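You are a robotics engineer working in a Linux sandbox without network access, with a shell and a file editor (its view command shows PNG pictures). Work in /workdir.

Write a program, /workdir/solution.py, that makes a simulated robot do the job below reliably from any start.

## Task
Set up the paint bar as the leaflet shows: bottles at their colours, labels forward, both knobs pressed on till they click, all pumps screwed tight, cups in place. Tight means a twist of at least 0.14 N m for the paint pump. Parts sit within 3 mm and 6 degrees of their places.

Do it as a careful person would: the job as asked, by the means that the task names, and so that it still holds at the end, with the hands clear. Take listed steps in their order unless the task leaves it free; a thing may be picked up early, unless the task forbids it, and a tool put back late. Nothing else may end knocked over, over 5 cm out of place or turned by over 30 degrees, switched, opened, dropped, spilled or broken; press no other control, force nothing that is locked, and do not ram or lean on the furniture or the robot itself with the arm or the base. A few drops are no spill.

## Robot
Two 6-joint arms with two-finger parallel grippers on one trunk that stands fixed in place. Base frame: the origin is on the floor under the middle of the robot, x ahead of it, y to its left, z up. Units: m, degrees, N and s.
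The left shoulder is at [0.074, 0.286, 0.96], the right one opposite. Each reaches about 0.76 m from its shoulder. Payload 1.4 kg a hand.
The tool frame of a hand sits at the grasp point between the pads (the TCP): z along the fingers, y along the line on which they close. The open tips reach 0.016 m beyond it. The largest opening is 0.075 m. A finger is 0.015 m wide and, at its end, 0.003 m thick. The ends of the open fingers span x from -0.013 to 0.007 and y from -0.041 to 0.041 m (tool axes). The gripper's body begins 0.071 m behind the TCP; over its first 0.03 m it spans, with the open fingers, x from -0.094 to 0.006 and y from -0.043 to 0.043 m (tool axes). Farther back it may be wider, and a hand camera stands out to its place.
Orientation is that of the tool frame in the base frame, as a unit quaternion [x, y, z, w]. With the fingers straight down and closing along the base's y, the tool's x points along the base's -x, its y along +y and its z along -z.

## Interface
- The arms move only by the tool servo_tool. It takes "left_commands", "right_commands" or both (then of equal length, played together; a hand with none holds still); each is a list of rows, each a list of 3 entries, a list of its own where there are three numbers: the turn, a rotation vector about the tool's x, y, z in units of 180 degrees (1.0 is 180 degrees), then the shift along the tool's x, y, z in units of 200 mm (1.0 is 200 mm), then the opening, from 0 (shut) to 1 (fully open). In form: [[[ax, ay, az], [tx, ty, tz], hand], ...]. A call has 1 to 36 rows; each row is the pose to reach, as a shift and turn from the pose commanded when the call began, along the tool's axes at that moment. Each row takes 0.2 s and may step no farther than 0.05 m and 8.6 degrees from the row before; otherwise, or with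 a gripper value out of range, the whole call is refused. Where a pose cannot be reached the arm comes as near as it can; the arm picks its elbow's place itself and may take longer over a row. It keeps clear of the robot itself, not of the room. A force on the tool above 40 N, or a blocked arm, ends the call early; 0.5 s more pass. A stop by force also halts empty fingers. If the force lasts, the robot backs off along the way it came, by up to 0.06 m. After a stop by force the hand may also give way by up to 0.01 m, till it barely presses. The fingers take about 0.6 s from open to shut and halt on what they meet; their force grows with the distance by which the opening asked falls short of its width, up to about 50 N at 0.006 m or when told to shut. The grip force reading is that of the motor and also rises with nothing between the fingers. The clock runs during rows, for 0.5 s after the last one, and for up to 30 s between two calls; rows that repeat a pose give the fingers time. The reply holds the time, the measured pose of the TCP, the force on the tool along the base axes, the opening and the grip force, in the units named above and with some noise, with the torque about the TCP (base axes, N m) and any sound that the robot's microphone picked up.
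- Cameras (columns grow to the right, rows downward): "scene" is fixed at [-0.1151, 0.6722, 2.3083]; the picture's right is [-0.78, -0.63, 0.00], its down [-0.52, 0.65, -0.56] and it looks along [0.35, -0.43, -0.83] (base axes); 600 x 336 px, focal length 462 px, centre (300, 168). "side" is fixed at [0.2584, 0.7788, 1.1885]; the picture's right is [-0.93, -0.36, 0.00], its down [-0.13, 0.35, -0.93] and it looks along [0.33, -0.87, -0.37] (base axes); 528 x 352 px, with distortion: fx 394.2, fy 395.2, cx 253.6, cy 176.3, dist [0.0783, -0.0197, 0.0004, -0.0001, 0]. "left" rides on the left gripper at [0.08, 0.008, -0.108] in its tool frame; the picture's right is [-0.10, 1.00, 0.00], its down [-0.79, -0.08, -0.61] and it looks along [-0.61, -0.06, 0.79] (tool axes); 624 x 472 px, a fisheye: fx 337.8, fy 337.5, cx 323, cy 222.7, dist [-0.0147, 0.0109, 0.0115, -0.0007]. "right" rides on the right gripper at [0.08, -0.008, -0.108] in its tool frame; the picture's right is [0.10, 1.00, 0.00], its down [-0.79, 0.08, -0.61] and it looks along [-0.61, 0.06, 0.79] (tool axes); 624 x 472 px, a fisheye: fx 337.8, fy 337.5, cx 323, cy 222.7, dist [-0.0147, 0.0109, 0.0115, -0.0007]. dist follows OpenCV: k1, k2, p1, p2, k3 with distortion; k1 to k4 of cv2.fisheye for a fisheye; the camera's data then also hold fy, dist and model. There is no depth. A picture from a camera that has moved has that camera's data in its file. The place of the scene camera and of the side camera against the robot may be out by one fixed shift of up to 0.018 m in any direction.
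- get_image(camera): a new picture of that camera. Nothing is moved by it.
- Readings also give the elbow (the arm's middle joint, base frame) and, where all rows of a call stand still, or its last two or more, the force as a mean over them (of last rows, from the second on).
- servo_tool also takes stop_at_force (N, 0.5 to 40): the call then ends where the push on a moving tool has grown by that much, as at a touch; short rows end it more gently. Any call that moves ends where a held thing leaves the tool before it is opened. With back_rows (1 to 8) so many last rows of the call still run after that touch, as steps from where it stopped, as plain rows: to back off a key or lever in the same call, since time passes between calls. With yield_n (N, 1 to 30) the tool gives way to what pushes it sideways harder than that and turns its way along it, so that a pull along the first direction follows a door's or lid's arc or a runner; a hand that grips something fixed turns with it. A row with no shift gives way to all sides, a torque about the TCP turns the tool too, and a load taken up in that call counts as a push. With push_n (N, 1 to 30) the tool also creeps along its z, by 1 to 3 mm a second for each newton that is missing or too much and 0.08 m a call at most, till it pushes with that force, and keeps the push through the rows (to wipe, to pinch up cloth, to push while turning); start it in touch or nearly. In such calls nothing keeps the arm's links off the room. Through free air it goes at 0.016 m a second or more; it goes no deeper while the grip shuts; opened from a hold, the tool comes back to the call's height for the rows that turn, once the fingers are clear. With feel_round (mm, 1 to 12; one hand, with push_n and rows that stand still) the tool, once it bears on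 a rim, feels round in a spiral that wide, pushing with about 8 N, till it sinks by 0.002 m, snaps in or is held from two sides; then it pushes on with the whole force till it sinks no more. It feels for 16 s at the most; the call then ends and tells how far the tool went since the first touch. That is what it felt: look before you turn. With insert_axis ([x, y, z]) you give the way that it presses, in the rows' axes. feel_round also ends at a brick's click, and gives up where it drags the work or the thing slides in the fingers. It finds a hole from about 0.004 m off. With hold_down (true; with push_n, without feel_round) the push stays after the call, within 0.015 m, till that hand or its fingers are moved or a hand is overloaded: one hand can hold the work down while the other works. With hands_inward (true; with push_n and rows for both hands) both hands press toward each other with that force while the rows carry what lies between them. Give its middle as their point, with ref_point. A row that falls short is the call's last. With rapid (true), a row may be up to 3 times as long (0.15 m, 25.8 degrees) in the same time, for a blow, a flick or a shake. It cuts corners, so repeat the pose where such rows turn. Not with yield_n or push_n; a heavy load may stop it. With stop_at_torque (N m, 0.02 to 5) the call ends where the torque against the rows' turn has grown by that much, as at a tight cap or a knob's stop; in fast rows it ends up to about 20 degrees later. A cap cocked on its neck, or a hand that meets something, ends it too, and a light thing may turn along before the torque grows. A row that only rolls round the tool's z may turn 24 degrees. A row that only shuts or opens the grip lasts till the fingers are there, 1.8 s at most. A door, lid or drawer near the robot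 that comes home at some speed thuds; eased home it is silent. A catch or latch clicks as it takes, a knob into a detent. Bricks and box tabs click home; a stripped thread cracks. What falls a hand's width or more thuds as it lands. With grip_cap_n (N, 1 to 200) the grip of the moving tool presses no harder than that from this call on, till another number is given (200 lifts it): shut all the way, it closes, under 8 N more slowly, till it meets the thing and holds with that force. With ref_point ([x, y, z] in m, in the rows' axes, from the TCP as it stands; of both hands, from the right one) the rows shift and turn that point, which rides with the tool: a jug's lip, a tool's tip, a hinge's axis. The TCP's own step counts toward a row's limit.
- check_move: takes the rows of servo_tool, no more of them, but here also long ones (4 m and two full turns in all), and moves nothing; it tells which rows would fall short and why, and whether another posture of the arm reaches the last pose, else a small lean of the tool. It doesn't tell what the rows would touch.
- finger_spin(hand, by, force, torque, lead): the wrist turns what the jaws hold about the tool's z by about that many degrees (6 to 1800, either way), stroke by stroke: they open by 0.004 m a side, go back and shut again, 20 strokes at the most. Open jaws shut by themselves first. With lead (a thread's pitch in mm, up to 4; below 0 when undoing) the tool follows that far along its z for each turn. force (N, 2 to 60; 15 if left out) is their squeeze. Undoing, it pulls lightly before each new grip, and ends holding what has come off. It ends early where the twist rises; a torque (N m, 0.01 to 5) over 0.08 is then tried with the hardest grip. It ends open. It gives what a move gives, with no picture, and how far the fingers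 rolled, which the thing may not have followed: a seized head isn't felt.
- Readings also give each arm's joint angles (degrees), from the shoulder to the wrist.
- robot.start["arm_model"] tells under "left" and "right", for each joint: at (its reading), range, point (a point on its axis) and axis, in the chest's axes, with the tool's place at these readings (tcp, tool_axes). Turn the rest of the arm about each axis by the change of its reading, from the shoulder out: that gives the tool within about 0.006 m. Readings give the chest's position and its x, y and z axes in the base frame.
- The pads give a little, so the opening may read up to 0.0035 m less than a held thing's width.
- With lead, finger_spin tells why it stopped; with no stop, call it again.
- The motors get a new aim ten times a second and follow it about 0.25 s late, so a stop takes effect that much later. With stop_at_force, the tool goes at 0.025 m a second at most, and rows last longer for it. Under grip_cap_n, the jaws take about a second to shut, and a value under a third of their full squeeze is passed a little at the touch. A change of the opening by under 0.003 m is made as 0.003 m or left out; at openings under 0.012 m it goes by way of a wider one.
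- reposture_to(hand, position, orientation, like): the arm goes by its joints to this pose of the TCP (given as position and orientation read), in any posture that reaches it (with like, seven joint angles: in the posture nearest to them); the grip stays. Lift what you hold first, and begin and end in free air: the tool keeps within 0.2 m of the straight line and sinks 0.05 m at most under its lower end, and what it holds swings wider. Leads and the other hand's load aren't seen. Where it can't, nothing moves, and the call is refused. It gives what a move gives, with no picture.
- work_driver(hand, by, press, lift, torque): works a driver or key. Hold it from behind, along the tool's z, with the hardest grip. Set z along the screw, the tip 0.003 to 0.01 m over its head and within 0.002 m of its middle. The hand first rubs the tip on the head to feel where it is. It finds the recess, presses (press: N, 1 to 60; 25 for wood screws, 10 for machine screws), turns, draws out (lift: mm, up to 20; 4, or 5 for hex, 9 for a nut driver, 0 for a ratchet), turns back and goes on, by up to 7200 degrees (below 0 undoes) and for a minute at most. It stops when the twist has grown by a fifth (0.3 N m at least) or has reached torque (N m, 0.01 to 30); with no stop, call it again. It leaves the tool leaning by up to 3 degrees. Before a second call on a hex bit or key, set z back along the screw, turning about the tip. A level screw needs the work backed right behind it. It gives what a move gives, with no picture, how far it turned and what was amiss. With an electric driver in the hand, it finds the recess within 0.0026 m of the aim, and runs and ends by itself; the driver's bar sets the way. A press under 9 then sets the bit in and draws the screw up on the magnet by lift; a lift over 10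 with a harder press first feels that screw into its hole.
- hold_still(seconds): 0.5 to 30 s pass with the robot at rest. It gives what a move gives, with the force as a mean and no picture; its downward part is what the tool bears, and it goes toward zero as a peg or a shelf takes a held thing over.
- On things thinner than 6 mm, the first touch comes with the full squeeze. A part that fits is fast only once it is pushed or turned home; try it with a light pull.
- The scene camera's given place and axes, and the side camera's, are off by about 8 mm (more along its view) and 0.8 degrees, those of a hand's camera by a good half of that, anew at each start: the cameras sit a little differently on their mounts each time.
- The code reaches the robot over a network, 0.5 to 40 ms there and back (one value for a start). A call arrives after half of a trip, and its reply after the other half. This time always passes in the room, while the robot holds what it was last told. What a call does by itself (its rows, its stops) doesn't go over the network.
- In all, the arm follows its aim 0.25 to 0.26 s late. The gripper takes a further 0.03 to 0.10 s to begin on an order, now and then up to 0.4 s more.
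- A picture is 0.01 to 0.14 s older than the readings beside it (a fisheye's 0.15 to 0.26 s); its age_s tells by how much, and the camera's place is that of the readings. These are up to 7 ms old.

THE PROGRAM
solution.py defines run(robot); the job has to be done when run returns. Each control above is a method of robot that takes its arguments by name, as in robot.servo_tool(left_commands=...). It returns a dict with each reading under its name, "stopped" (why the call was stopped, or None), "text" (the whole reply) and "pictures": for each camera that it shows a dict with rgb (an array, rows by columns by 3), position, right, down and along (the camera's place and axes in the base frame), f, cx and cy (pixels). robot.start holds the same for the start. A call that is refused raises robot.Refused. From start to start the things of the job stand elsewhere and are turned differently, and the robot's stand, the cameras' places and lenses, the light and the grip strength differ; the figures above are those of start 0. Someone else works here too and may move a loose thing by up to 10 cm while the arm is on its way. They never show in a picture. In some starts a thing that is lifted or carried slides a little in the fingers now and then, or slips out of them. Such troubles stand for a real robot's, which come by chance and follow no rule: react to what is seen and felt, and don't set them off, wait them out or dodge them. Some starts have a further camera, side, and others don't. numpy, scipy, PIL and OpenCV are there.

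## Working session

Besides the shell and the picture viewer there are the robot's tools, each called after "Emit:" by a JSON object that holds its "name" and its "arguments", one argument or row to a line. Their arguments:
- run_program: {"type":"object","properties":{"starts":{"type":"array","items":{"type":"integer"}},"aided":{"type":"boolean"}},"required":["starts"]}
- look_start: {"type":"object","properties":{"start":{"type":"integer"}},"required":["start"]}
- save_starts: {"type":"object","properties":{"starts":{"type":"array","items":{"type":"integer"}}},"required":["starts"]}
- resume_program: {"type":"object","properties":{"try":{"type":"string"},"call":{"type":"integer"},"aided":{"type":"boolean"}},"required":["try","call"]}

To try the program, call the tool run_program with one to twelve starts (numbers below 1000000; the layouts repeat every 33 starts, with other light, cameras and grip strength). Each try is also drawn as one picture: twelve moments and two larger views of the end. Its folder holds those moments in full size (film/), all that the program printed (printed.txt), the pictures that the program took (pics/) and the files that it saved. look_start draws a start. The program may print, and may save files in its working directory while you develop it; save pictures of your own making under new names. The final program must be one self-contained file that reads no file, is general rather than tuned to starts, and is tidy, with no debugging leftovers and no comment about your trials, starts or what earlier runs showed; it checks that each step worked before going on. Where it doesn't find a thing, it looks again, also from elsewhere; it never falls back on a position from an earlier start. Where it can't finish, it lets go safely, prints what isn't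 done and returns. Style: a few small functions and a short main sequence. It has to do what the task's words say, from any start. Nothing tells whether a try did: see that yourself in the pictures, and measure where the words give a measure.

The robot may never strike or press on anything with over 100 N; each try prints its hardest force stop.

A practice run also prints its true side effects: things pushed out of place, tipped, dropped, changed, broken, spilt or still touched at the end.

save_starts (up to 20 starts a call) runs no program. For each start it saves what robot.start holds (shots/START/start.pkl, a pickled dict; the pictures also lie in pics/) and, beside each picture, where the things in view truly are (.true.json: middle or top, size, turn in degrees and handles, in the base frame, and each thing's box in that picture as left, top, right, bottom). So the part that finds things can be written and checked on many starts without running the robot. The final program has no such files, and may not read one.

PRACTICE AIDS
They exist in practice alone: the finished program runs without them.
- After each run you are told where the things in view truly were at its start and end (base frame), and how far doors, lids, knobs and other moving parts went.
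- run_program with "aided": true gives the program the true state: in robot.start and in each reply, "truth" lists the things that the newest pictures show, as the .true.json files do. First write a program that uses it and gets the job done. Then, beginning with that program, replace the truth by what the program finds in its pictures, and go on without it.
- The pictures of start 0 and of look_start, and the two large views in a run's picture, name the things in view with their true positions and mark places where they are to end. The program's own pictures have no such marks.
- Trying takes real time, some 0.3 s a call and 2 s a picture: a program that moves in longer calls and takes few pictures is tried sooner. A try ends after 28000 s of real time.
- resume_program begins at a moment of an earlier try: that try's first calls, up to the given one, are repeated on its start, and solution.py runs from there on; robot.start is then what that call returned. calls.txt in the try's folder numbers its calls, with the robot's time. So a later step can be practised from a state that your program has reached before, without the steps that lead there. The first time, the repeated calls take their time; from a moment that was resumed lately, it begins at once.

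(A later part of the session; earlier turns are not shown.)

```bash
cd /workdir; wc -l src/*; ls w | head -100; df -h . | tail -1
```

```text
    12 src/00_head.py
   151 src/10_geometry.py
    39 src/15_paints.py
   163 src/20_shapes.py
    82 src/22_body.py
    32 src/25_kinds.py
   135 src/30_views.py
   116 src/40_belief.py
   116 src/50_finding.py
   183 src/55_arm.py
   257 src/60_world.py
    67 src/65_grips.py
    17 src/68_seats.py
   253 src/70_planning.py
   117 src/75_looking.py
   412 src/80_handling.py
    63 src/90_main.py
  2215 total
__pycache__
a.png
all11.sh
b.png
build.py
c.png
camfit.py
cams0.pkl
cams7.pkl
crop.py
d.png
d5.pkl
dev.py
dry.py
e0.pkl
e1.py
e13.pkl
e2.pkl
e2.py
e3.py
e4.py
ed.py
errfit.py
errfit2.py
f0.pkl
f13.pkl
f2.pkl
fr1.py
fr2.py
fr3.py
fr4.py
fr5.py
fr6.py
fr7.py
fr8.py
gauge.py
gview.py
h.py
kin.py
kn.py
kn2.py
kn3.py
lg.sh
meas.py
obs7.pkl
ortho.py
p1.py
p2.py
p3.py
p_body.py
plan2d.py
resume.txt
rs.py
sfm.py
sheet.py
sol.py
spout.pkl
spout2.pkl
spout3.pkl
src_016
src_018
src_020
src_021
stats0.py
sup.py
sv.py
t1.py
t10.py
t11.py
t12.py
t13.py
t14.py
t15.py
t16.py
t17.py
t18.py
t19.py
t2.py
t20.py
t21.py
t22.py
t23.py
t24.py
t25.py
t26.py
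t27.py
t3.py
t30.py
t31.py
t32.py
t33.py
t34.py
t4.py
t40.py
t41.py
t42.py
t43.py
t44.py
t45.py
t46.py
/dev/vda        252G   16G   66G  19% /
```

```bash
cd /workdir; cat src/80_handling.py
```

```text
# ---------------------------------------------------------------- taking and putting

SQUEEZE = {"cup": 5, "pump": 30}


def reach_for(world, plan, thing):
    """Brings the open fingers round the thing, guided by the hand's camera."""
    arm, planned, grip = plan.arm, thing.pose, as_taken(plan.grip)["pose"]
    park(world, world.other(arm))
    set_fingers(world, arm, plan.grip["opening"])
    travel(world, arm, arm.joints.solve(planned @ grip @ BACK_OFF))
    for back_off, tries in ((0.02, 2), (0.0, 6)):
        world.look(arm, *filter(None, (thing.parent, thing)))
        if thing.missed or norm(gap(planned, thing.pose)[3:]) > 0.015:
            raise Trouble(f"the {thing.name} is not where it was")
        arm.settle(thing.pose @ grip @ at(z=-back_off), 0.0016, tries)
    if arm.miss(thing.pose @ grip) > 0.0045:
        arm.back_off()
        raise Trouble(f"the fingers do not get round the {thing.name}")


def shut(plan, thing, force):
    plan.arm.grip(0, force)
    plan.arm.hold = plan.grip
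    if not -0.005 < plan.arm.width - plan.grip["width"] < 0.004:
        let_go(plan.arm, plan.grip["opening"])
        raise Trouble(f"the fingers missed the {thing.name}")


def close_on(plan, thing):
    """Shuts the fingers; the thing then rides on the hand."""
    arm = plan.arm
    shut(plan, thing, SQUEEZE.get(thing.name, 200))
    held = at(yaw=plan.grip["skew"]) @ inv(arm.pose) @ thing.pose
    centred = at(y=-(held @ plan.grip["pose"])[1, 3]) @ held
    thing.put(arm.joints, arm.pose @ centred, thing.play(2 + 8 * abs(plan.grip["skew"])) + spread(1, 1))
    arm.load = thing


def let_go(arm, opening):
    thing, arm.load = arm.load, None
    if thing:
        thing.put(None, thing.pose, thing.play(2))
    arm.grip(opening)
    arm.back_off()


def take(world, plan, thing):
    reach_for(world, plan, thing)
    lift = pick_lift(thing)
    close_on(plan, thing)
    plan.arm.glide(shifted(plan.arm.pose, UP * lift))
    world.look(plan.arm, thing)


def set_down(world, arm, place, opening):
    thing = arm.load
    travel(world, arm, arm.joints.solve(shifted(place, UP * 0.03) @ inv(thing.local)))
    world.look(arm, thing)
    arm.glide(shifted(place, UP * 0.005) @ inv(thing.local))
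    arm.glide(place @ inv(thing.local), 0.006, -UP * (thing.kind.weight + 0.5))
    let_go(arm, opening)
    thing.trust(1)
    world.look(arm, thing)


def plan_in_hand(world, arm, places, lift):
    """The best of the places for the load, held as it is."""
    grip = arm.hold.copy()
    grip["pose"] = inv(arm.load.local)
    costs = rate(world, arm, arm.load, places, np.array([grip]), lift)[:, 0]
    return Plan(costs.min(), arm, grip, places[costs.argmin()]) if np.isfinite(costs).any() else NO_PLAN


def free_hands(world):
    """What a hand holds goes to the handiest free place."""
    for arm in sorted(world.arms, key=lambda arm: bool(arm.load)):
        if thing := arm.load:
            plan = plan_in_hand(world, arm, free_places(world, thing, strict=False), 0.03)
            if not plan.arm:
                raise Trouble(f"there is no room for the {thing.name}")
            set_down(world, arm, plan.place, plan.grip["opening"])
            thing.orient()
        park(world, arm)


def handiest(world, name):
    """The loose thing of this kind that is easiest to take, unless one lies on the base."""
    loose = [thing for thing in world.named(name) if not thing.parent]
    if not loose:
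        raise Trouble(f"no {name} is to be seen")
    return min(loose, key=lambda thing: min(taking_costs(world, arm, thing, GRIPS[name]).min() for arm in world.arms)
               - 20 * (norm(apply(inv(world.base.pose), thing.middle)[:2] / BASE.half[:2], np.inf) < 1))


def fetch(world, seat):
    """Takes a thing for the seat with a grip that can seat it, laying it down on the way if need be. Gives the plan.
    After every other setback, a thing that is still in the hand is tried as it is held."""
    lift = seat.mouths[0].rim + HOVER
    for arm in world.arms:
        if arm.load and arm.load.name == seat.name and arm.hold["final"] and world.setbacks % 2:
            arm.load.orient()
            if (plan := plan_in_hand(world, arm, world.base.pose @ seat.poses, lift)).cost < 12:
                return plan
    if any(arm.load for arm in world.arms):
        free_hands(world)
    thing = handiest(world, seat.name)
    for fair in (7, 8, 10, 14, 30):
        if len(thing.doubtful_faces) or thing.name in ("knob", "pump"):
            examine(world, thing)
        plan, final = plan_move(world, thing, world.base.pose @ seat.poses, lift, fair)
        if not plan.arm:
            raise Trouble(f"there is no way to take the {thing.name}")
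        take(world, plan, thing)
        if final:
            return plan
        set_down(world, plan.arm, plan.place, plan.grip["opening"])
    raise Trouble(f"there is no way to seat the {thing.name}")


# ---------------------------------------------------------------- seating

HOVER = 0.012


def nearest_place(world, seat, T):
    """Of the seat's poses on the base, the one that is turned most like this pose in the room."""
    return seat.poses[norm(gap(world.base.pose @ seat.poses, T)[:, :3], axis=1).argmin()]


def over(world, arm, place, height, beside=(0, 0)):
    """The tool's pose that holds the load this high over its place on the base."""
    return world.base.pose @ shifted(place, (*beside, height)) @ inv(arm.load.local)


def height_over(world, thing, place):
    """How far the thing is over its place, where it is farthest."""
    return (apply(inv(world.base.pose) @ thing.pose, thing.shape.skin) - apply(place, thing.shape.skin))[:, 2].max()


def sits(world, thing, place, proud=0.0):
    """Whether the thing is seen at its place, or at most this proud of it."""
    off, height = gap(place, inv(world.base.pose) @ thing.pose), height_over(world, thing, place)
    return not thing.missed and norm(off[:3]) < rad(20) and norm(off[3:5]) < 0.007 and -0.01 < height < max(proud, 0.0042)


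def occupant(world, seat):
    """The thing that sits in the seat, if any. From then on it rides on the base."""
    for thing in world.named(seat.name):
        place = nearest_place(world, seat, thing.pose)
        if not thing.parent and sits(world, thing, place):
            thing.put(world.base, world.base.pose @ place, spread((0.3, 0.3, 1), 0.6))
        if thing.parent is world.base and norm((thing.local - place)[:2, 3]) < 0.02:
            return thing


def line_up(world, arm, place, height):
    """Holds the load this high over its place, as both cameras see it."""
    thing, seen = arm.load, []
    world.belief.loosen(thing, thing.play(1.5))
    world.belief.loosen(world.base, world.base.play(0.7))
    for _ in range(3):
        arm.settle(over(world, arm, place, height), 0.002, 2)
        for eye in (arm, world.other(arm)):
            seen += world.look(eye, world.base, thing)
        if thing not in seen and thing.missed or not any(world.base in (each, each.parent) for each in seen):
            raise Trouble(f"the {thing.name} is not to be seen over its seat")
        step = gap(arm.pose, over(world, arm, place, height))
        if norm(step[3:]) + 0.1 * norm(step[:3]) < 0.004:
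            break
    if thing.name != "pump" and thing.signs.max() > thing.signs[0] + 0.5:
        raise Trouble(f"the {thing.name} is the wrong way round")


def sunk(world, arm, spot, rim):
    """How far a spot of the tool is under a height of the base."""
    return rim - apply(inv(world.base.pose) @ arm.pose, spot)[2]


def hook_in(world, arm, place, mouth, draw):
    """Tips the load so that one corner dips into the seat, and draws it into the seat's corner, twisting a little."""
    corner, way = place[:3, 3] + mouth.foot, np.sign(mouth.foot[:2])
    spot, push = apply(arm.load.local @ inv(place), corner), world.base.pose[:3, :3] @ (*way * draw, -1)

    def tipped(twist):
        turn = Rotation.from_rotvec([-0.002 / mouth.foot[1], 0.002 / mouth.foot[0], twist * 0.0008 / mouth.foot[0]])
        return at(*corner) @ pose(turn.as_matrix()) @ at(*-corner) @ place

    arm.settle(over(world, arm, tipped(0), mouth.rim + 0.003, -0.0025 * way), 0.0013, 3, spot)
    arm.glide(over(world, arm, tipped(0), mouth.rim - 0.005, -0.0025 * way), 0.004, -UP, spot)
    for twist in (0, 1, -1, 2, -2):
        arm.glide(over(world, arm, tipped(twist), max(mouth.rim - 0.007, 0)), 0.004, push, spot)
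        note('hook', twist, 1e3 * (apply(inv(world.base.pose) @ arm.pose, spot) - corner))
        if sunk(world, arm, spot, corner[2] + mouth.rim) > min(0.0065, mouth.rim / 2):
            arm.glide(over(world, arm, place, 0), 0.004, push - UP * arm.load.kind.weight, spot)
            return True
    return False


def spiral(radius, pitch):
    radii = radius * np.sqrt(np.linspace(0, 1, 120))
    return radii[:, None] * rot(2, 2 * np.pi * radii / pitch)[:, :2, 0]


def stir_in(world, arm, place, mouth):
    """Dips the load's foot into the mouth. Where it lands on the rim, it is stirred round under a light load."""
    spot, rim = apply(arm.load.local, mouth.foot), apply(place, mouth.foot) + UP * mouth.rim

    def offset():
        return apply(inv(world.base.pose) @ arm.pose, spot) - rim

    def dips(beside):
        arm.glide(over(world, arm, place, mouth.rim - 0.007, beside), 0.004, -0.5 * UP, spot)
        note('dip', 1e3 * beside, 1e3 * offset())
        return offset()[2] < -0.004

    for start in mouth.play * np.array([(0, 0), (1, 1), (-1, -1), (1, -1), (-1, 1)]):
        arm.settle(over(world, arm, place, mouth.rim + 0.003, start), mouth.play / 2, 3, spot)
        if dips(start):
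            return True
        stirring = [over(world, arm, place, mouth.rim - 0.003, start + step) for step in spiral(0.005, 0.0012)]
        arm.follow(arm.joints.solve(np.array(stirring)), 0.003, 0 * UP, spot)
        if dips(offset()[:2]):
            return True
        arm.glide(over(world, arm, place, mouth.rim + 0.004, offset()[:2]), 0.01, 0 * UP, spot)
    return False


def lower_in(world, arm, place, seat):
    """Lowers the load into its seat. Tells whether it is seen to sit there."""
    thing = arm.load
    for mouth in seat.mouths:
        if mouth is not seat.mouths[0]:
            arm.glide(over(world, arm, place, mouth.rim + 0.007), 0.01)
        line_up(world, arm, place, mouth.rim + 0.007)
        if not (hook_in(world, arm, place, mouth, seat.draw) if seat.draw else stir_in(world, arm, place, mouth)):
            return False
    arm.glide(over(world, arm, place, 0), 0.006, -UP * (thing.kind.weight + 1))
    for eye in (arm, world.other(arm)):
        world.look(eye, world.base, thing)
    note('sits', '%.1f' % (1e3 * height_over(world, thing, place)), true_of(world, thing))
    return sits(world, thing, place, seat.mouths[-1].rim / 3)


def insert(world, plan, seat):
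    """Brings the load over its seat and puts it in, under the other hand's eye."""
    arm, thing, clear, eyes = plan.arm, plan.arm.load, seat.mouths[0].rim + HOVER, []
    place = nearest_place(world, seat, plan.place)
    travel(world, arm, arm.joints.solve(over(world, arm, place, clear)))
    for _ in range(3):
        low, points = over(world, arm, place, 0), apply(thing.pose, thing.shape.skin)
        eyes.append(watch(world, arm, points[points[:, 2] < points[:, 2].min() + 0.055], np.array([low, low @ BACK_OFF]), eyes))
        if lower_in(world, arm, place, seat):
            let_go(arm, plan.grip["opening"])
            world.look(world.other(arm), world.base, thing)
            note('sits', '%.1f' % (1e3 * height_over(world, thing, place)))
            if occupant(world, seat):
                return
            break
        arm.glide(over(world, arm, place, clear))
    raise Trouble(f"the {thing.name} does not sit in its seat")


# ---------------------------------------------------------------- making fast

SEATED, TIGHT = 0.17, 0.22
PITCH = 0.003


def press_on(world, knob):
    """Presses on the knob with the shut fingers, harder and harder, till it clicks."""
    grips = WORKING_GRIPS["knob"]
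    rated = [(arm, taking_costs(world, arm, knob, grips)) for arm in world.arms]
    plan = min((Plan(costs.min(), arm, grips[costs.argmin()], None) for arm, costs in rated), key=lambda plan: plan.cost)
    if plan.cost == np.inf:
        raise Trouble("there is no way to press the knob")
    arm, tip = plan.arm, np.array([0, 0, 0.016])
    reach_for(world, plan, knob)
    arm.heard.clear()
    arm.glide(shifted(arm.pose, -0.005 * UP), 0.004, -2 * UP, tip)
    touch = arm.pose
    for force in (8, 14, 20, 25, 30, 34, 37):
        arm.glide(pose(touch[:3, :3], arm.pose[:3, 3]), 0.008, -force * UP, tip)
        note('press', force, 1e3 * (arm.pose - touch)[:3, 3], arm.force, arm.heard[-1])
        knob.fast = any("snap" in sound or "click" in sound for sound in arm.heard)
        if knob.fast or norm(gap(touch, arm.pose)[3:]) > 0.02:
            break
    arm.glide(touch, 0.02, 0 * UP)
    arm.back_off()
    world.belief.loosen(world.base, world.base.play(1.5))
    if not knob.fast:
        raise Trouble("the knob does not click")


def twist_on(arm, pump, stroke):
    """Turns the gripped collar by this many degrees, or till it resists. Tells whether it is tight."""
    tool, axis, hard = arm.pose, at(*pump.pose[:3, 3]), 0
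    for angles in np.array_split(rad(np.arange(5, stroke + 1, 5)), (stroke + 20) // 30):
        screw = at(z=-PITCH * angles / (2 * np.pi), yaw=-angles)
        arm.follow(arm.joints.solve(axis @ screw @ inv(axis) @ tool), 0.02, -2 * UP)
        twists = [arm.twist(axis[:3, 3])]
        while len(twists) < 3 and twists[0] > 0.13:
            arm.pause()
            twists.append(arm.twist(axis[:3, 3]))
        note('turned %.0f' % deg(angles[-1]), 'twist', np.round(twists, 2).tolist(), arm.force, arm.heard[-1])
        if np.mean(twists) > (TIGHT if hard else TIGHT + 0.05):
            return True
        if hard or arm.width < arm.hold["width"] - 0.005:
            break
        if not (hard := np.mean(twists) > SEATED):
            step = angles[-1] - angles[0] + rad(5)
            pump.local = pump.local @ at(z=-PITCH * step / (2 * np.pi), yaw=-step)
    return False


def turn_once(world, pump):
    """One stroke on the pump's collar. The grip is so light that it slips before the thread is harmed."""
    plan = plan_stroke(world, pump, WORKING_GRIPS["pump"], pump.pose @ at(yaw=-rad(np.arange(0, 241, 10))), 0.045)
    if not (arm := plan.arm):
        raise Trouble("there is no way to turn the pump")
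    reach_for(world, plan, pump)
    shut(plan, pump, 18)
    note('stroke', arm.side, len(plan.place), 'w %.1f' % (1e3 * arm.width), arm.reply[arm.side + '_grasp_force'], true_of(world, pump))
    try:
        pump.fast = twist_on(arm, pump, 10 * len(plan.place) - 10)
        arm.glide(arm.pose, 0.02, 0 * UP)
    finally:
        let_go(arm, plan.grip["opening"])
        world.belief.loosen(world.base, world.base.play(1))


def screw_on(world, pump):
    pump.trust(0.3 if world.setbacks else 1.5)
    for _ in range(24):
        if len(pump.doubtful_faces):
            examine(world, pump)
        pump.orient()
        pump.trust(1.5)
        turn_once(world, pump)
        if pump.fast:
            return
    raise Trouble("the pump does not get tight")


FASTEN = {"knob": press_on, "pump": screw_on}


# ---------------------------------------------------------------- the base

CARRY = 0.028


def base_goal(world):
    """Near the robot, midway between the trays, with its front towards the robot."""
    trays = [tray.pose[1, 3] for tray in world.named("left tray", "right tray")]
    return at(max(world.edge + 0.085, 0.40), np.mean(trays) if len(trays) == 2 else world.base.pose[1, 3], TABLE, -np.pi / 2)


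def base_way(start, goal, turn):
    """The poses of the base as it is drawn to the goal's place and then turned by this angle, just off the table."""
    shift = (goal - start)[:3, 3] * (1, 1, 0)
    drawn = shifted(start, np.linspace(0 * shift, shift, int(100 * norm(shift)) + 2) + UP * CARRY)
    return np.r_[drawn, drawn[-1] @ at(yaw=np.linspace(0, turn, int(12 * abs(turn)) + 2)[1:])]


def clear_site(world):
    """Lays aside the parts that are where the base is to stand."""
    site = [(BASE, base_goal(world))]
    for thing in world.named(*PARTS):
        if not thing.parent and clearance(site, apply(thing.pose, thing.shape.skin)).min() < 0.012:
            plan = min(plans(world, thing, free_places(world, thing, site), 0.03, False), key=lambda plan: plan.cost, default=NO_PLAN)
            if not plan.arm:
                raise Trouble(f"there is no room for the {thing.name}")
            take(world, plan, thing)
            set_down(world, plan.arm, plan.place, plan.grip["opening"])


def carry_base(world, plan):
    arm, base = plan.arm, world.base
    reach_for(world, plan, base)
    close_on(plan, base)
    tools = plan.place @ inv(base.local)
    try:
        arm.settle(tools[0], 0.003, 2)
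        arm.follow(arm.joints.solve(tools), 0.02)
    finally:
        if arm.width > 0.002:
            down = shifted(arm.pose, UP * (tools[0, 2, 3] - CARRY - arm.pose[2, 3]))
            arm.glide(down, 0.008, 0 * UP)
            arm.glide(down, 0.008, -UP * base.kind.weight)
        let_go(arm, plan.grip["opening"])
        base.put(None, at(*base.pose[:2, 3], TABLE, heading(base.pose)), base.play(4))
    world.look(arm, base)


def place_base(world):
    """Sets the empty base where both arms can work on it."""
    base = world.base
    for _ in range(8):
        goal = base_goal(world)
        turn = wrap(heading(goal) - heading(base.pose))
        if norm((goal - base.pose)[:2, 3]) < 0.02 and abs(turn) < rad(7):
            return
        free_hands(world)
        clear_site(world)
        ways = [base_way(base.pose, goal, each) for each in (turn, turn - np.sign(turn) * 2 * np.pi)]
        plan = min((plan_stroke(world, base, GRIPS["base"], way, CARRY) for way in ways), key=lambda plan: plan.cost)
        if not plan.arm:
            raise Trouble("the base is out of reach")
        carry_base(world, plan)
```

```bash
cd /workdir; cat src/70_planning.py src/65_grips.py
```

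```text
# ---------------------------------------------------------------- planning

Plan = namedtuple("Plan", "cost arm grip place")
NO_PLAN = Plan(np.inf, None, None, None)


def strain(arm, qs):
    """A cost for coming near the joints' ends, and for leaning far out."""
    room = arm.joints.room(qs)
    return np.where(room > rad(3), 0.12 / np.maximum(room, 0.01) + 2 * np.maximum(qs[..., 1] - rad(48), 0), np.inf)


def tightness(arm, solids, qs, widths):
    """A cost for coming near the solids; the finger tips may come nearest. The narrowest ways are a last resort."""
    centres, radii = arm.balls(qs, widths)
    allowance = np.minimum(0.002 + 0.11 * norm(centres[..., :1, :] - centres, axis=-1), 0.018)
    allowance[..., len(FINGER_BALLS):2 * len(FINGER_BALLS)] = allowance[..., :len(FINGER_BALLS)]
    share = (clearance(solids, centres, radii) / allowance).min(-1)
    return np.where(share > 0.15, 1 / np.clip(share, 0.15, 2) + 5 * (share < 0.4), np.inf)


def rate(world, arm, thing, places, grips, lift, enough=150):
    """What it costs to take or put the thing at each place with each grip: (places, grips).
    The likeliest grips are rated first, till enough good ones are found."""
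    tools, solids = places[:, None] @ grips["pose"], world.obstacles(thing, *world.arms)
    widths = np.stack([grips[key] for key in ("opening", "opening", "width", "width")], 1)

    def postures(pairs):
        T = tools[tuple(pairs.T)]
        return arm.joints.solve(np.stack([T, T @ BACK_OFF, shifted(T, UP * lift), shifted(T, UP * lift / 2)], 1))

    outermost = hand_balls(grips["opening"])[:, OUTERMOST]
    lowest = ((outermost[..., :3] * tools[..., None, 2, :3]).sum(-1) - outermost[..., 3]).min(-1) + tools[..., 2, 3]
    pairs = np.argwhere((lowest > TABLE) & (arm.joints.room(arm.joints.solve(tools)) > 0))
    qs, (strains, rated) = postures(pairs), np.full((2, len(places), len(grips)), np.inf)
    strains[tuple(pairs.T)] = strain(arm, qs).max(-1) + np.where(abs(qs - qs[:, :1]).max((-1, -2)) < 1, 0, np.inf)
    pairs = np.stack(np.broadcast_arrays(np.arange(len(places)), np.argsort(strains + grips["cost"], 1).T), -1).reshape(-1, 2)
    pairs = pairs[np.isfinite(strains[tuple(pairs.T)])]
    for _ in range(20):
        part, pairs = np.split(pairs[(rated < 6).sum(1)[pairs[:, 0]] < max(enough / len(places), 4)], [300])
        if len(part):
            rated[tuple(part.T)] = strains[tuple(part.T)] + tightness(arm, solids, postures(part), widths[part[:, 1]]).max(-1)
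    return rated


def pick_lift(thing):
    """How far a thing is raised straight up: a pump that hangs must clear its hole."""
    if thing.name == "pump" and lean(thing.pose) < 1:
        return 0.125
    return 0.01 if thing.name in ("pump", "knob") else 0.03


def own_costs(world, grips):
    """After a setback chance has a say, so that the same grip is not tried over and over."""
    return grips["cost"] + 0.7 * min(world.setbacks, 3) * world.rng.random(len(grips))


def taking_costs(world, arm, thing, grips):
    return rate(world, arm, thing, thing.pose[None], as_taken(grips), pick_lift(thing))[0] + own_costs(world, grips)


def free_places(world, thing, keep_out=(), strict=True, count=1500, tries=15000):
    """Random poses in which the thing could rest on the table or a tray, well clear of the others.
    Unless it is strict, a pump may be laid so that it rolls over."""
    rng, shape, middle = world.rng, thing.shape, world.base.pose[1, 3]
    rests = np.array([group[0] for group in thing.kind.rests + thing.kind.fallen * bool(lean(thing.pose) > 0.5)])
    if thing.name == "pump":
        roll = np.arctan2(thing.pose[2, 1], -thing.pose[2, 0])
        rolls = [-61, 61, np.sign(roll) * np.clip(abs(deg(roll)), 61, 120)] if strict else np.arange(61, 300, 17)
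        rests = lying(0) @ at(yaw=rad(rolls))
    yaws = np.where(rng.random(tries) < 0.25, rng.choice((0, np.pi), tries), rng.uniform(-np.pi, np.pi, tries))
    places = at(world.edge + rng.uniform(0.04, 0.32, tries), middle + rng.uniform(-0.5, 0.5, tries), 0, yaws) @ rng.choice(rests, tries)
    skins = apply(places, shape.skin[::1 + len(shape.skin) // 40])
    floors = world.floor(np.concatenate([skins + (x, y, 0) for x, y in ((0.012, 0.012), (-0.012, -0.012))], 1))
    level = (np.ptp(floors, axis=1) == 0) & (skins[..., 0].min(1) > world.edge + 0.02) & (abs(skins[..., 1] - middle).max(1) < 0.52)
    places = shifted(places[level], np.outer(floors[level, 0] - apply(places[level], shape.skin)[..., 2].min(1), UP))
    solids = world.solids(thing, *world.arms, *world.named("left tray", "right tray"))
    return places[clearance([*solids, *keep_out], apply(places, shape.skin[::1 + len(shape.skin) // 60])).min(1) > 0.018][:count]


def best_of(costs, count):
    return np.argsort(costs)[:min(count, np.isfinite(costs).sum())]


def assorted(world, costs, count):
    """So many of the cheaper choices, but not all alike."""
    return best_of(costs + np.where(costs > np.sort(costs)[:count // 3].max(), world.rng.uniform(0, 2.5, len(costs)), 0), count)


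def plans(world, thing, places, lift, final):
    """The best way to bring the thing to each of the places in one go."""
    found = [Plan(np.inf, None, None, place) for place in places]
    for arm in world.arms:
        grips = GRIPS[thing.name][GRIPS[thing.name]["final"] >= final]
        taking = taking_costs(world, arm, thing, grips)
        if len(some := assorted(world, taking, 150 if final else 45)):
            costs = rate(world, arm, thing, places, grips[some], lift) + taking[some]
            found = [Plan(row.min(), arm, grips[some[row.argmin()]], old.place) if row.min() < old.cost else old
                     for row, old in zip(costs, found)]
    return found


def prospects(world, thing, places, seats, lift):
    """What it would cost to seat the thing from each of the places. A poor place counts by how like a good one it is."""
    onward, grips = np.full(len(places), 20.0), GRIPS[thing.name][GRIPS[thing.name]["final"]]
    for arm in world.arms:
        putting = rate(world, arm, thing, seats[::1 + len(seats) // 12], grips, lift, 1500).min(0) + grips["cost"]
        if len(some := assorted(world, putting, 300)) > 2:
            onward = np.minimum(onward, np.sort(rate(world, arm, thing, places, grips[some], 0.03) + putting[some], 1)[:, 2])
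    poses = (places[:, :3] * (1, 0, 3, 10)).reshape(len(places), -1)
    return np.minimum(onward, (onward + 6 + cdist(poses, poses)).min(1))


def plan_move(world, thing, seats, lift, fair):
    """The best way to bring the thing to one of its seats or, if that costs more than is fair, to a place from
    which it can get there. Tells also whether it is the former."""
    direct = min(plans(world, thing, seats, lift, True), key=lambda plan: plan.cost)
    if direct.cost < fair:
        return direct, True
    steps = sorted(plans(world, thing, free_places(world, thing), 0.03, False), key=lambda plan: (not plan.arm, plan.cost > 7))
    steps = steps[:240] + steps[240:][-80:]
    if not any(plan.arm for plan in steps):
        return direct, True
    totals = prospects(world, thing, np.array([plan.place for plan in steps]), seats, lift) + [0.5 * plan.cost for plan in steps]
    return (direct, True) if direct.cost < totals.min() + 1 else (steps[totals.argmin()], False)


def plan_stroke(world, thing, grips, way, lift):
    """The grip with which the thing can be moved farthest along a way from where it is, and that part of the way."""
    best = NO_PLAN
    for arm in world.arms:
        some = grips[assorted(world, rate(world, arm, thing, thing.pose[None], grips, lift)[0] + grips["cost"], 60)]
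        shut = some.copy()
        shut["opening"] = some["width"]
        ending, passing = (rate(world, arm, thing, way, each, 0.01, np.inf) for each in (some, shut))
        passing[1:][abs(np.diff(arm.joints.solve(way[:, None] @ some["pose"]), axis=0)).max(-1) > 0.4] = np.inf
        fits = np.logical_and.accumulate(passing < 4) & (ending < 4)
        costs = np.where(fits, np.arange(len(way))[::-1, None] + own_costs(world, some) + ending + ending[0], np.inf)[1:]
        if costs.size and costs.min() < best.cost:
            last, grip = np.unravel_index(costs.argmin(), costs.shape)
            best = Plan(costs.min(), arm, some[grip], way[:last + 2])
    return best


def upright(arm, qs):
    """The nearest joint readings at which the arm's load does not lean."""
    tools = arm.joints.place(qs)
    axis = (tools @ arm.load.local)[..., :3, 2]
    turn = unit(np.cross(axis, UP)) * np.arccos(np.clip(axis[..., 2:], -1, 1))
    return arm.joints.solve(nudged(tools, np.concatenate([turn, 0 * turn], -1)))


class Router:
    """Finds a way for an arm and its load between two postures, by straight legs between a few stops."""

    def __init__(self, world, arm, goal):
        self.arm, self.rng, self.solids = arm, world.rng, world.obstacles(arm, arm.load)
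        self.ends, self.edge = np.array([arm.joints.q, goal]), world.edge
        self.level = arm.load and arm.load.name not in ("knob", "pump") and max(map(lean, arm.joints.place(self.ends) @ arm.load.local)) < 0.5
        self.end_centres, radii = self.balls(self.ends)
        self.end_room = clearance(self.solids, self.end_centres, radii)

    def balls(self, qs):
        centres, radii = self.arm.balls(qs)
        if not self.arm.load:
            return centres, radii
        skin = self.arm.load.shape.skin[::1 + len(self.arm.load.shape.skin) // 90]
        return np.concatenate([centres, apply(self.arm.joints.place(qs) @ self.arm.load.local, skin)], 1), np.r_[radii, 0 * skin[:, 0]]

    def free(self, qs):
        """Whether the postures keep a margin, which may shrink towards what the two ends have."""
        centres, radii = self.balls(qs)
        near_ends = np.minimum(0.7 * self.end_room, self.end_room - 0.002) + 7 * self.margin * norm(centres[:, None] - self.end_centres, axis=-1)
        fits = (clearance(self.solids, centres, radii) > np.minimum(near_ends.min(1), self.margin)).all(1)
        return fits & (self.arm.joints.room(qs) > min(rad(1), self.arm.joints.room(self.ends).min() - 0.01))

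    def leg(self, a, b):
        path = np.linspace(a, b, int(abs(b - a) @ (30, 30, 22, 14, 10, 8)) + 3)
        if self.level:
            level, shares = upright(self.arm, path), np.linspace(0, 1, len(path))[:, None]
            path = level + (1 - shares) * (a - level[0]) + shares * (b - level[-1])
        if abs(np.diff(path, axis=0)).max() < 0.25 and self.free(path[::4]).all() and self.free(path).all():
            return path[1:]

    def stops(self, count):
        """The two ends, postures raised and drawn back from them, and such postures at random in between."""
        def raised(qs, up, back):
            tools = self.arm.joints.place(qs)
            inward = unit((shoulder(self.arm.side) - tools[:, :3, 3]) * (1, 1, 0))
            return shifted(tools, UP * up + inward * back)

        near = [raised(self.ends, up, back) for up in (0.04, 0.08, 0.13) for back in (0, up / 2)]
        near += [self.arm.joints.place(self.ends) @ at(z=-back) for back in (0.04, 0.09)]
        near += [shifted(raised(self.ends, 0.015, 0), aside) for aside in self.rng.normal(size=(count // 12, 3)) * (0.06, 0.06, 0)]
        shares, scatter, up, back = self.rng.uniform((-0.3, 0.02, -0.05, -0.05), (1.3, 0.6, 0.28, 0.15), (count, 1, 4)).transpose(2, 0, 1)
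        drawn = self.ends[0] + shares.clip(0, 1) * (self.ends[1] - self.ends[0]) + self.rng.normal(size=(count, 6)) * scatter ** 2
        qs = self.arm.joints.solve(np.concatenate([*near, raised(drawn, up.clip(0), back.clip(0))]))
        qs = upright(self.arm, qs) if self.level else qs
        return np.r_[self.ends, qs[self.free(qs)]]

    def risks(self, qs):
        """A load is best carried low, and over the table."""
        if not self.arm.load:
            return np.zeros(len(qs))
        x, _, z = apply(self.arm.joints.place(qs) @ self.arm.load.local, self.arm.load.shape.centre).T
        return 10 * (z - z[:2].min()).clip(0) + 40 * (self.edge + 0.04 - x).clip(0)

    def route(self):
        for count, self.margin, power in ((30, 0.022, 1.1), (120, 0.018, 1.4), (180, 0.011, 2), (360, 0.006, 2)):
            stops, legs = self.stops(max(count, 120) if self.arm.load else count), {}
            lengths = cdist(*[stops * (3, 3, 2, 1.5, 1, 1)] * 2) ** power * (1 + np.add.outer(*[self.risks(stops)] * 2)) + 0.6
            for _ in range(4 * max(count, len(stops))):
                before, way = dijkstra(lengths, indices=1, return_predecessors=True)[1], [0]
                while before[way[-1]] >= 0:
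                    way.append(before[way[-1]])
                pairs = list(zip(way, way[1:]))
                for pair in pairs:
                    if pair not in legs:
                        legs[pair] = self.leg(*stops[list(pair)])
                    if legs[pair] is None:
                        lengths[pair] = np.inf
                        lengths[[k for k in pair if k > 1]] *= 1.04
                        lengths = np.maximum(lengths, lengths.T)
                        break
                else:
                    if pairs:
                        return [legs[pair] for pair in pairs]
                    break


def leaves_room(world, arm, qs, other_qs):
    """Whether the postures keep clear of the room and of the other arm in its postures, truly and as the robot reads them."""
    other = world.other(arm)
    truly = [(Balls(*other.balls(q)), np.eye(4)) for q in other_qs] + world.obstacles(*world.arms)
    read = [(Balls(*arm_balls(other.side, q, other.width)), np.eye(4)) for q in other_qs]
    return np.minimum(clearance(truly, *arm.balls(qs)), clearance(read, *arm_balls(arm.side, qs, arm.width))).min(1) > 0.026


def viewpoints(world, arm, points, solids, liking, other_qs):
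    """Joint readings from which the arm's camera sees the points well, the best first.
    liking(sights, distances) gives a cost for the directions and lengths of the lines of sight."""
    azimuth, tilt, roll, distance = grid(rad(np.arange(0, 360, 20)), rad([0, 20, 40, 60]), rad(np.arange(-90, 91, 45)), (0.17, 0.22, 0.28, 0.36))
    tools = tool_pose(np.zeros(3), azimuth, tilt, roll)
    sights = tools[:, :3, :3] @ unit(np.array([-0.25, 0, 1]))
    eyes = points.mean(0) - distance[:, None] * sights
    qs = arm.joints.solve(shifted(tools, eyes - apply(tools, arm.camera.local[:3, 3])))
    costs = 0.3 * strain(arm, qs) + liking(sights, distance) + 0.05 * norm(qs - arm.joints.q, axis=1)
    some = best_of(costs, 400)
    some = some[leaves_room(world, arm, qs[some], [world.other(arm).joints.q, *other_qs])][:40]
    hidden = np.array([1 - unhidden(eyes[k], points, solids).mean() for k in some])
    return qs[some[np.argsort(costs[some] + 4 * hidden)]]


# ---------------------------------------------------------------- ways to hold the things

GRIP = np.dtype([("pose", float, (4, 4)), ("width", float), ("opening", float), ("cost", float), ("final", bool), ("skew", float)])
ROUND = np.arange(0, 360, 10)


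def grips(point, depth, width, opening, azimuths, tilts, rolls=(0, 180), best=0, cost=0.0, final=True, skews=(0,)):
    """Grips in a thing's own axes (mm, degrees), with the finger tips this deep past the point.
    The point is turned by each azimuth. Those that are not final only serve to lay the thing elsewhere.
    Fingers that come skew swing the thing round as they shut."""
    azimuth, tilt, roll, skew = grid(azimuths, tilts, rolls, skews)
    found = np.zeros(len(tilt), GRIP)
    points = rot(2, rad(azimuth)) @ np.array(point) / 1e3
    found["pose"] = tool_pose(points, rad(azimuth), rad(tilt), rad(roll)) @ at(z=depth / 1e3 - 0.016)
    found["width"], found["opening"], found["final"], found["skew"] = width / 1e3, opening / 1e3, final, rad(skew)
    found["cost"] = cost + abs(tilt - best) / 60 + abs(skew) / 12
    return found


def as_taken(grips):
    """The grips as the fingers come to them."""
    taken = grips.copy()
    taken["pose"] = grips["pose"] @ at(yaw=grips["skew"])
    return taken


def usable(shape, *families):
    """The grips in which the hand, but for its finger tips, is clear of the thing, both shut and open."""
    found = np.concatenate(families)
    for version, key, room in ((np.copy, "width", 0.004), (as_taken, "opening", 0.0)):
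        balls = hand_balls(found[key] + room)
        free = clearance([(shape, np.eye(4))], apply(version(found)["pose"], balls[..., :3]), balls[..., 3])
        found = found[((free > np.clip(-0.1 * balls[..., 2] - 0.002, 0.0005, 0.01)) | (balls[..., 2] > 0.004)).all(1)]
    return found


GRIPS = {
    "base": usable(BASE, *[grips((way * BACK_ROW, 0, 24), 9, 16.6, 42, [90 * way], (0, 15, 30, 45)) for way in (1, -1)],
                   *[grips((x, way * 61.4, 24), 9, 11.3, 36, [90 - 90 * way], (0, 15, 30, 45), cost=0.5) for way in (1, -1) for x in (33, -33)]),
    **{colour: usable(BOTTLES[colour], *[grips((0, 0, 123.5), 10, 22, 50, ROUND, [tilt], best=20) for tilt in (0, 15, 30, 45, 60, 75, 88)])
       for colour in COLOURS},
    "plate": usable(PLATE, grips((0, 0, 4), 5, 42, 62, (0, 180), (0, 10, 20, 30, 45))),
    "knob": usable(KNOB, *[grips((0, 0, 3), depth, 18.4, 36, ROUND, np.arange(0, 140, 10), best=45, cost=cost) for depth, cost in ((6.5, 0), (3.5, 0.5))],
                   grips((0, 0, 0), 5, 29, 44, ROUND, [90], (90, 270), best=90, cost=1, final=False)),
    "pump": usable(PUMP, *[grips((0, 0, z), depth, 33, 50, ROUND, np.arange(0, 130, 10), best=30, cost=cost) for z, depth, cost in ((0, 9, 0), (2, 4, 0.4))],
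                   *[grips((0, 0, z), 4.5, width, width + 18, ROUND, np.arange(30, 151, 15), best=90, cost=cost, final=False)
                     for z, width, cost in ((-22, 12, 0.5), (-55, 6, 1), (30, 21, 1))],
                   *[grips((0, 0, z), 4, 6, 20, ROUND, np.arange(30, 151, 10), best=90, cost=cost, final=False, skews=(-26, -13, 0, 13, 26))
                     for z, cost in ((-78, 1.2), (-100, 1.5))],
                   grips((-12, 0, 0), 4, 18, 28, ROUND, [90], (90, 270), best=90, cost=1, final=False)),
    "rail": usable(RAIL, grips((0, 0, 10), 4, 46, 66, (0, 180), (0, 15, 30, 45), final=False),
                   grips((2, 0, 16), 6, 32, 44, (90, 270), (0, 20, 40, 45, 50), best=45),
                   *[grips((x, y, 16), 6, 6, 20, (0, 180), (0, 15, 30), cost=0.5) for x in (33, -33) for y in (20, -20)]),
    "cup": usable(CUP, grips((0, 0, 29), 7, 38, 53, ROUND, (0, 15, 30, 45), best=15),
                  grips((0, 0, 24), 6, 37.5, 53, ROUND, (45, 55, 65), best=15, cost=1),
                  *[grips((0, 0, z), 6, width, 53, ROUND, tilts, best=90, cost=2, final=False)
                    for z, width, tilts in ((20, 37, (75, 90, 105)), (12, 34.5, (120, 135, 150)))]),
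}
# From above, with the wrist over the thing: the shut fingers just over a knob, and the grips that turn a pump.
WORKING_GRIPS = {
    "knob": usable(KNOB, grips((0, 0, 14.5), -5, 0, 0, ROUND, (5, 10, 15, 25), [0], best=10)),
    "pump": usable(Shape(PUMP.solids, bulges=[Prism(None, 12, 18, 26, 35, 21.5)]),
                   grips((0, 0, 3), 5, 33, 45, ROUND, (5, 15, 25, 35), [0], best=15),
                   grips((-2, 0, 30), 4, 21, 34, (-20, -10, 0, 10, 20, 160, 170, 180, 190, 200), (5, 15, 25, 35), [0], best=15, cost=9)),
}
```

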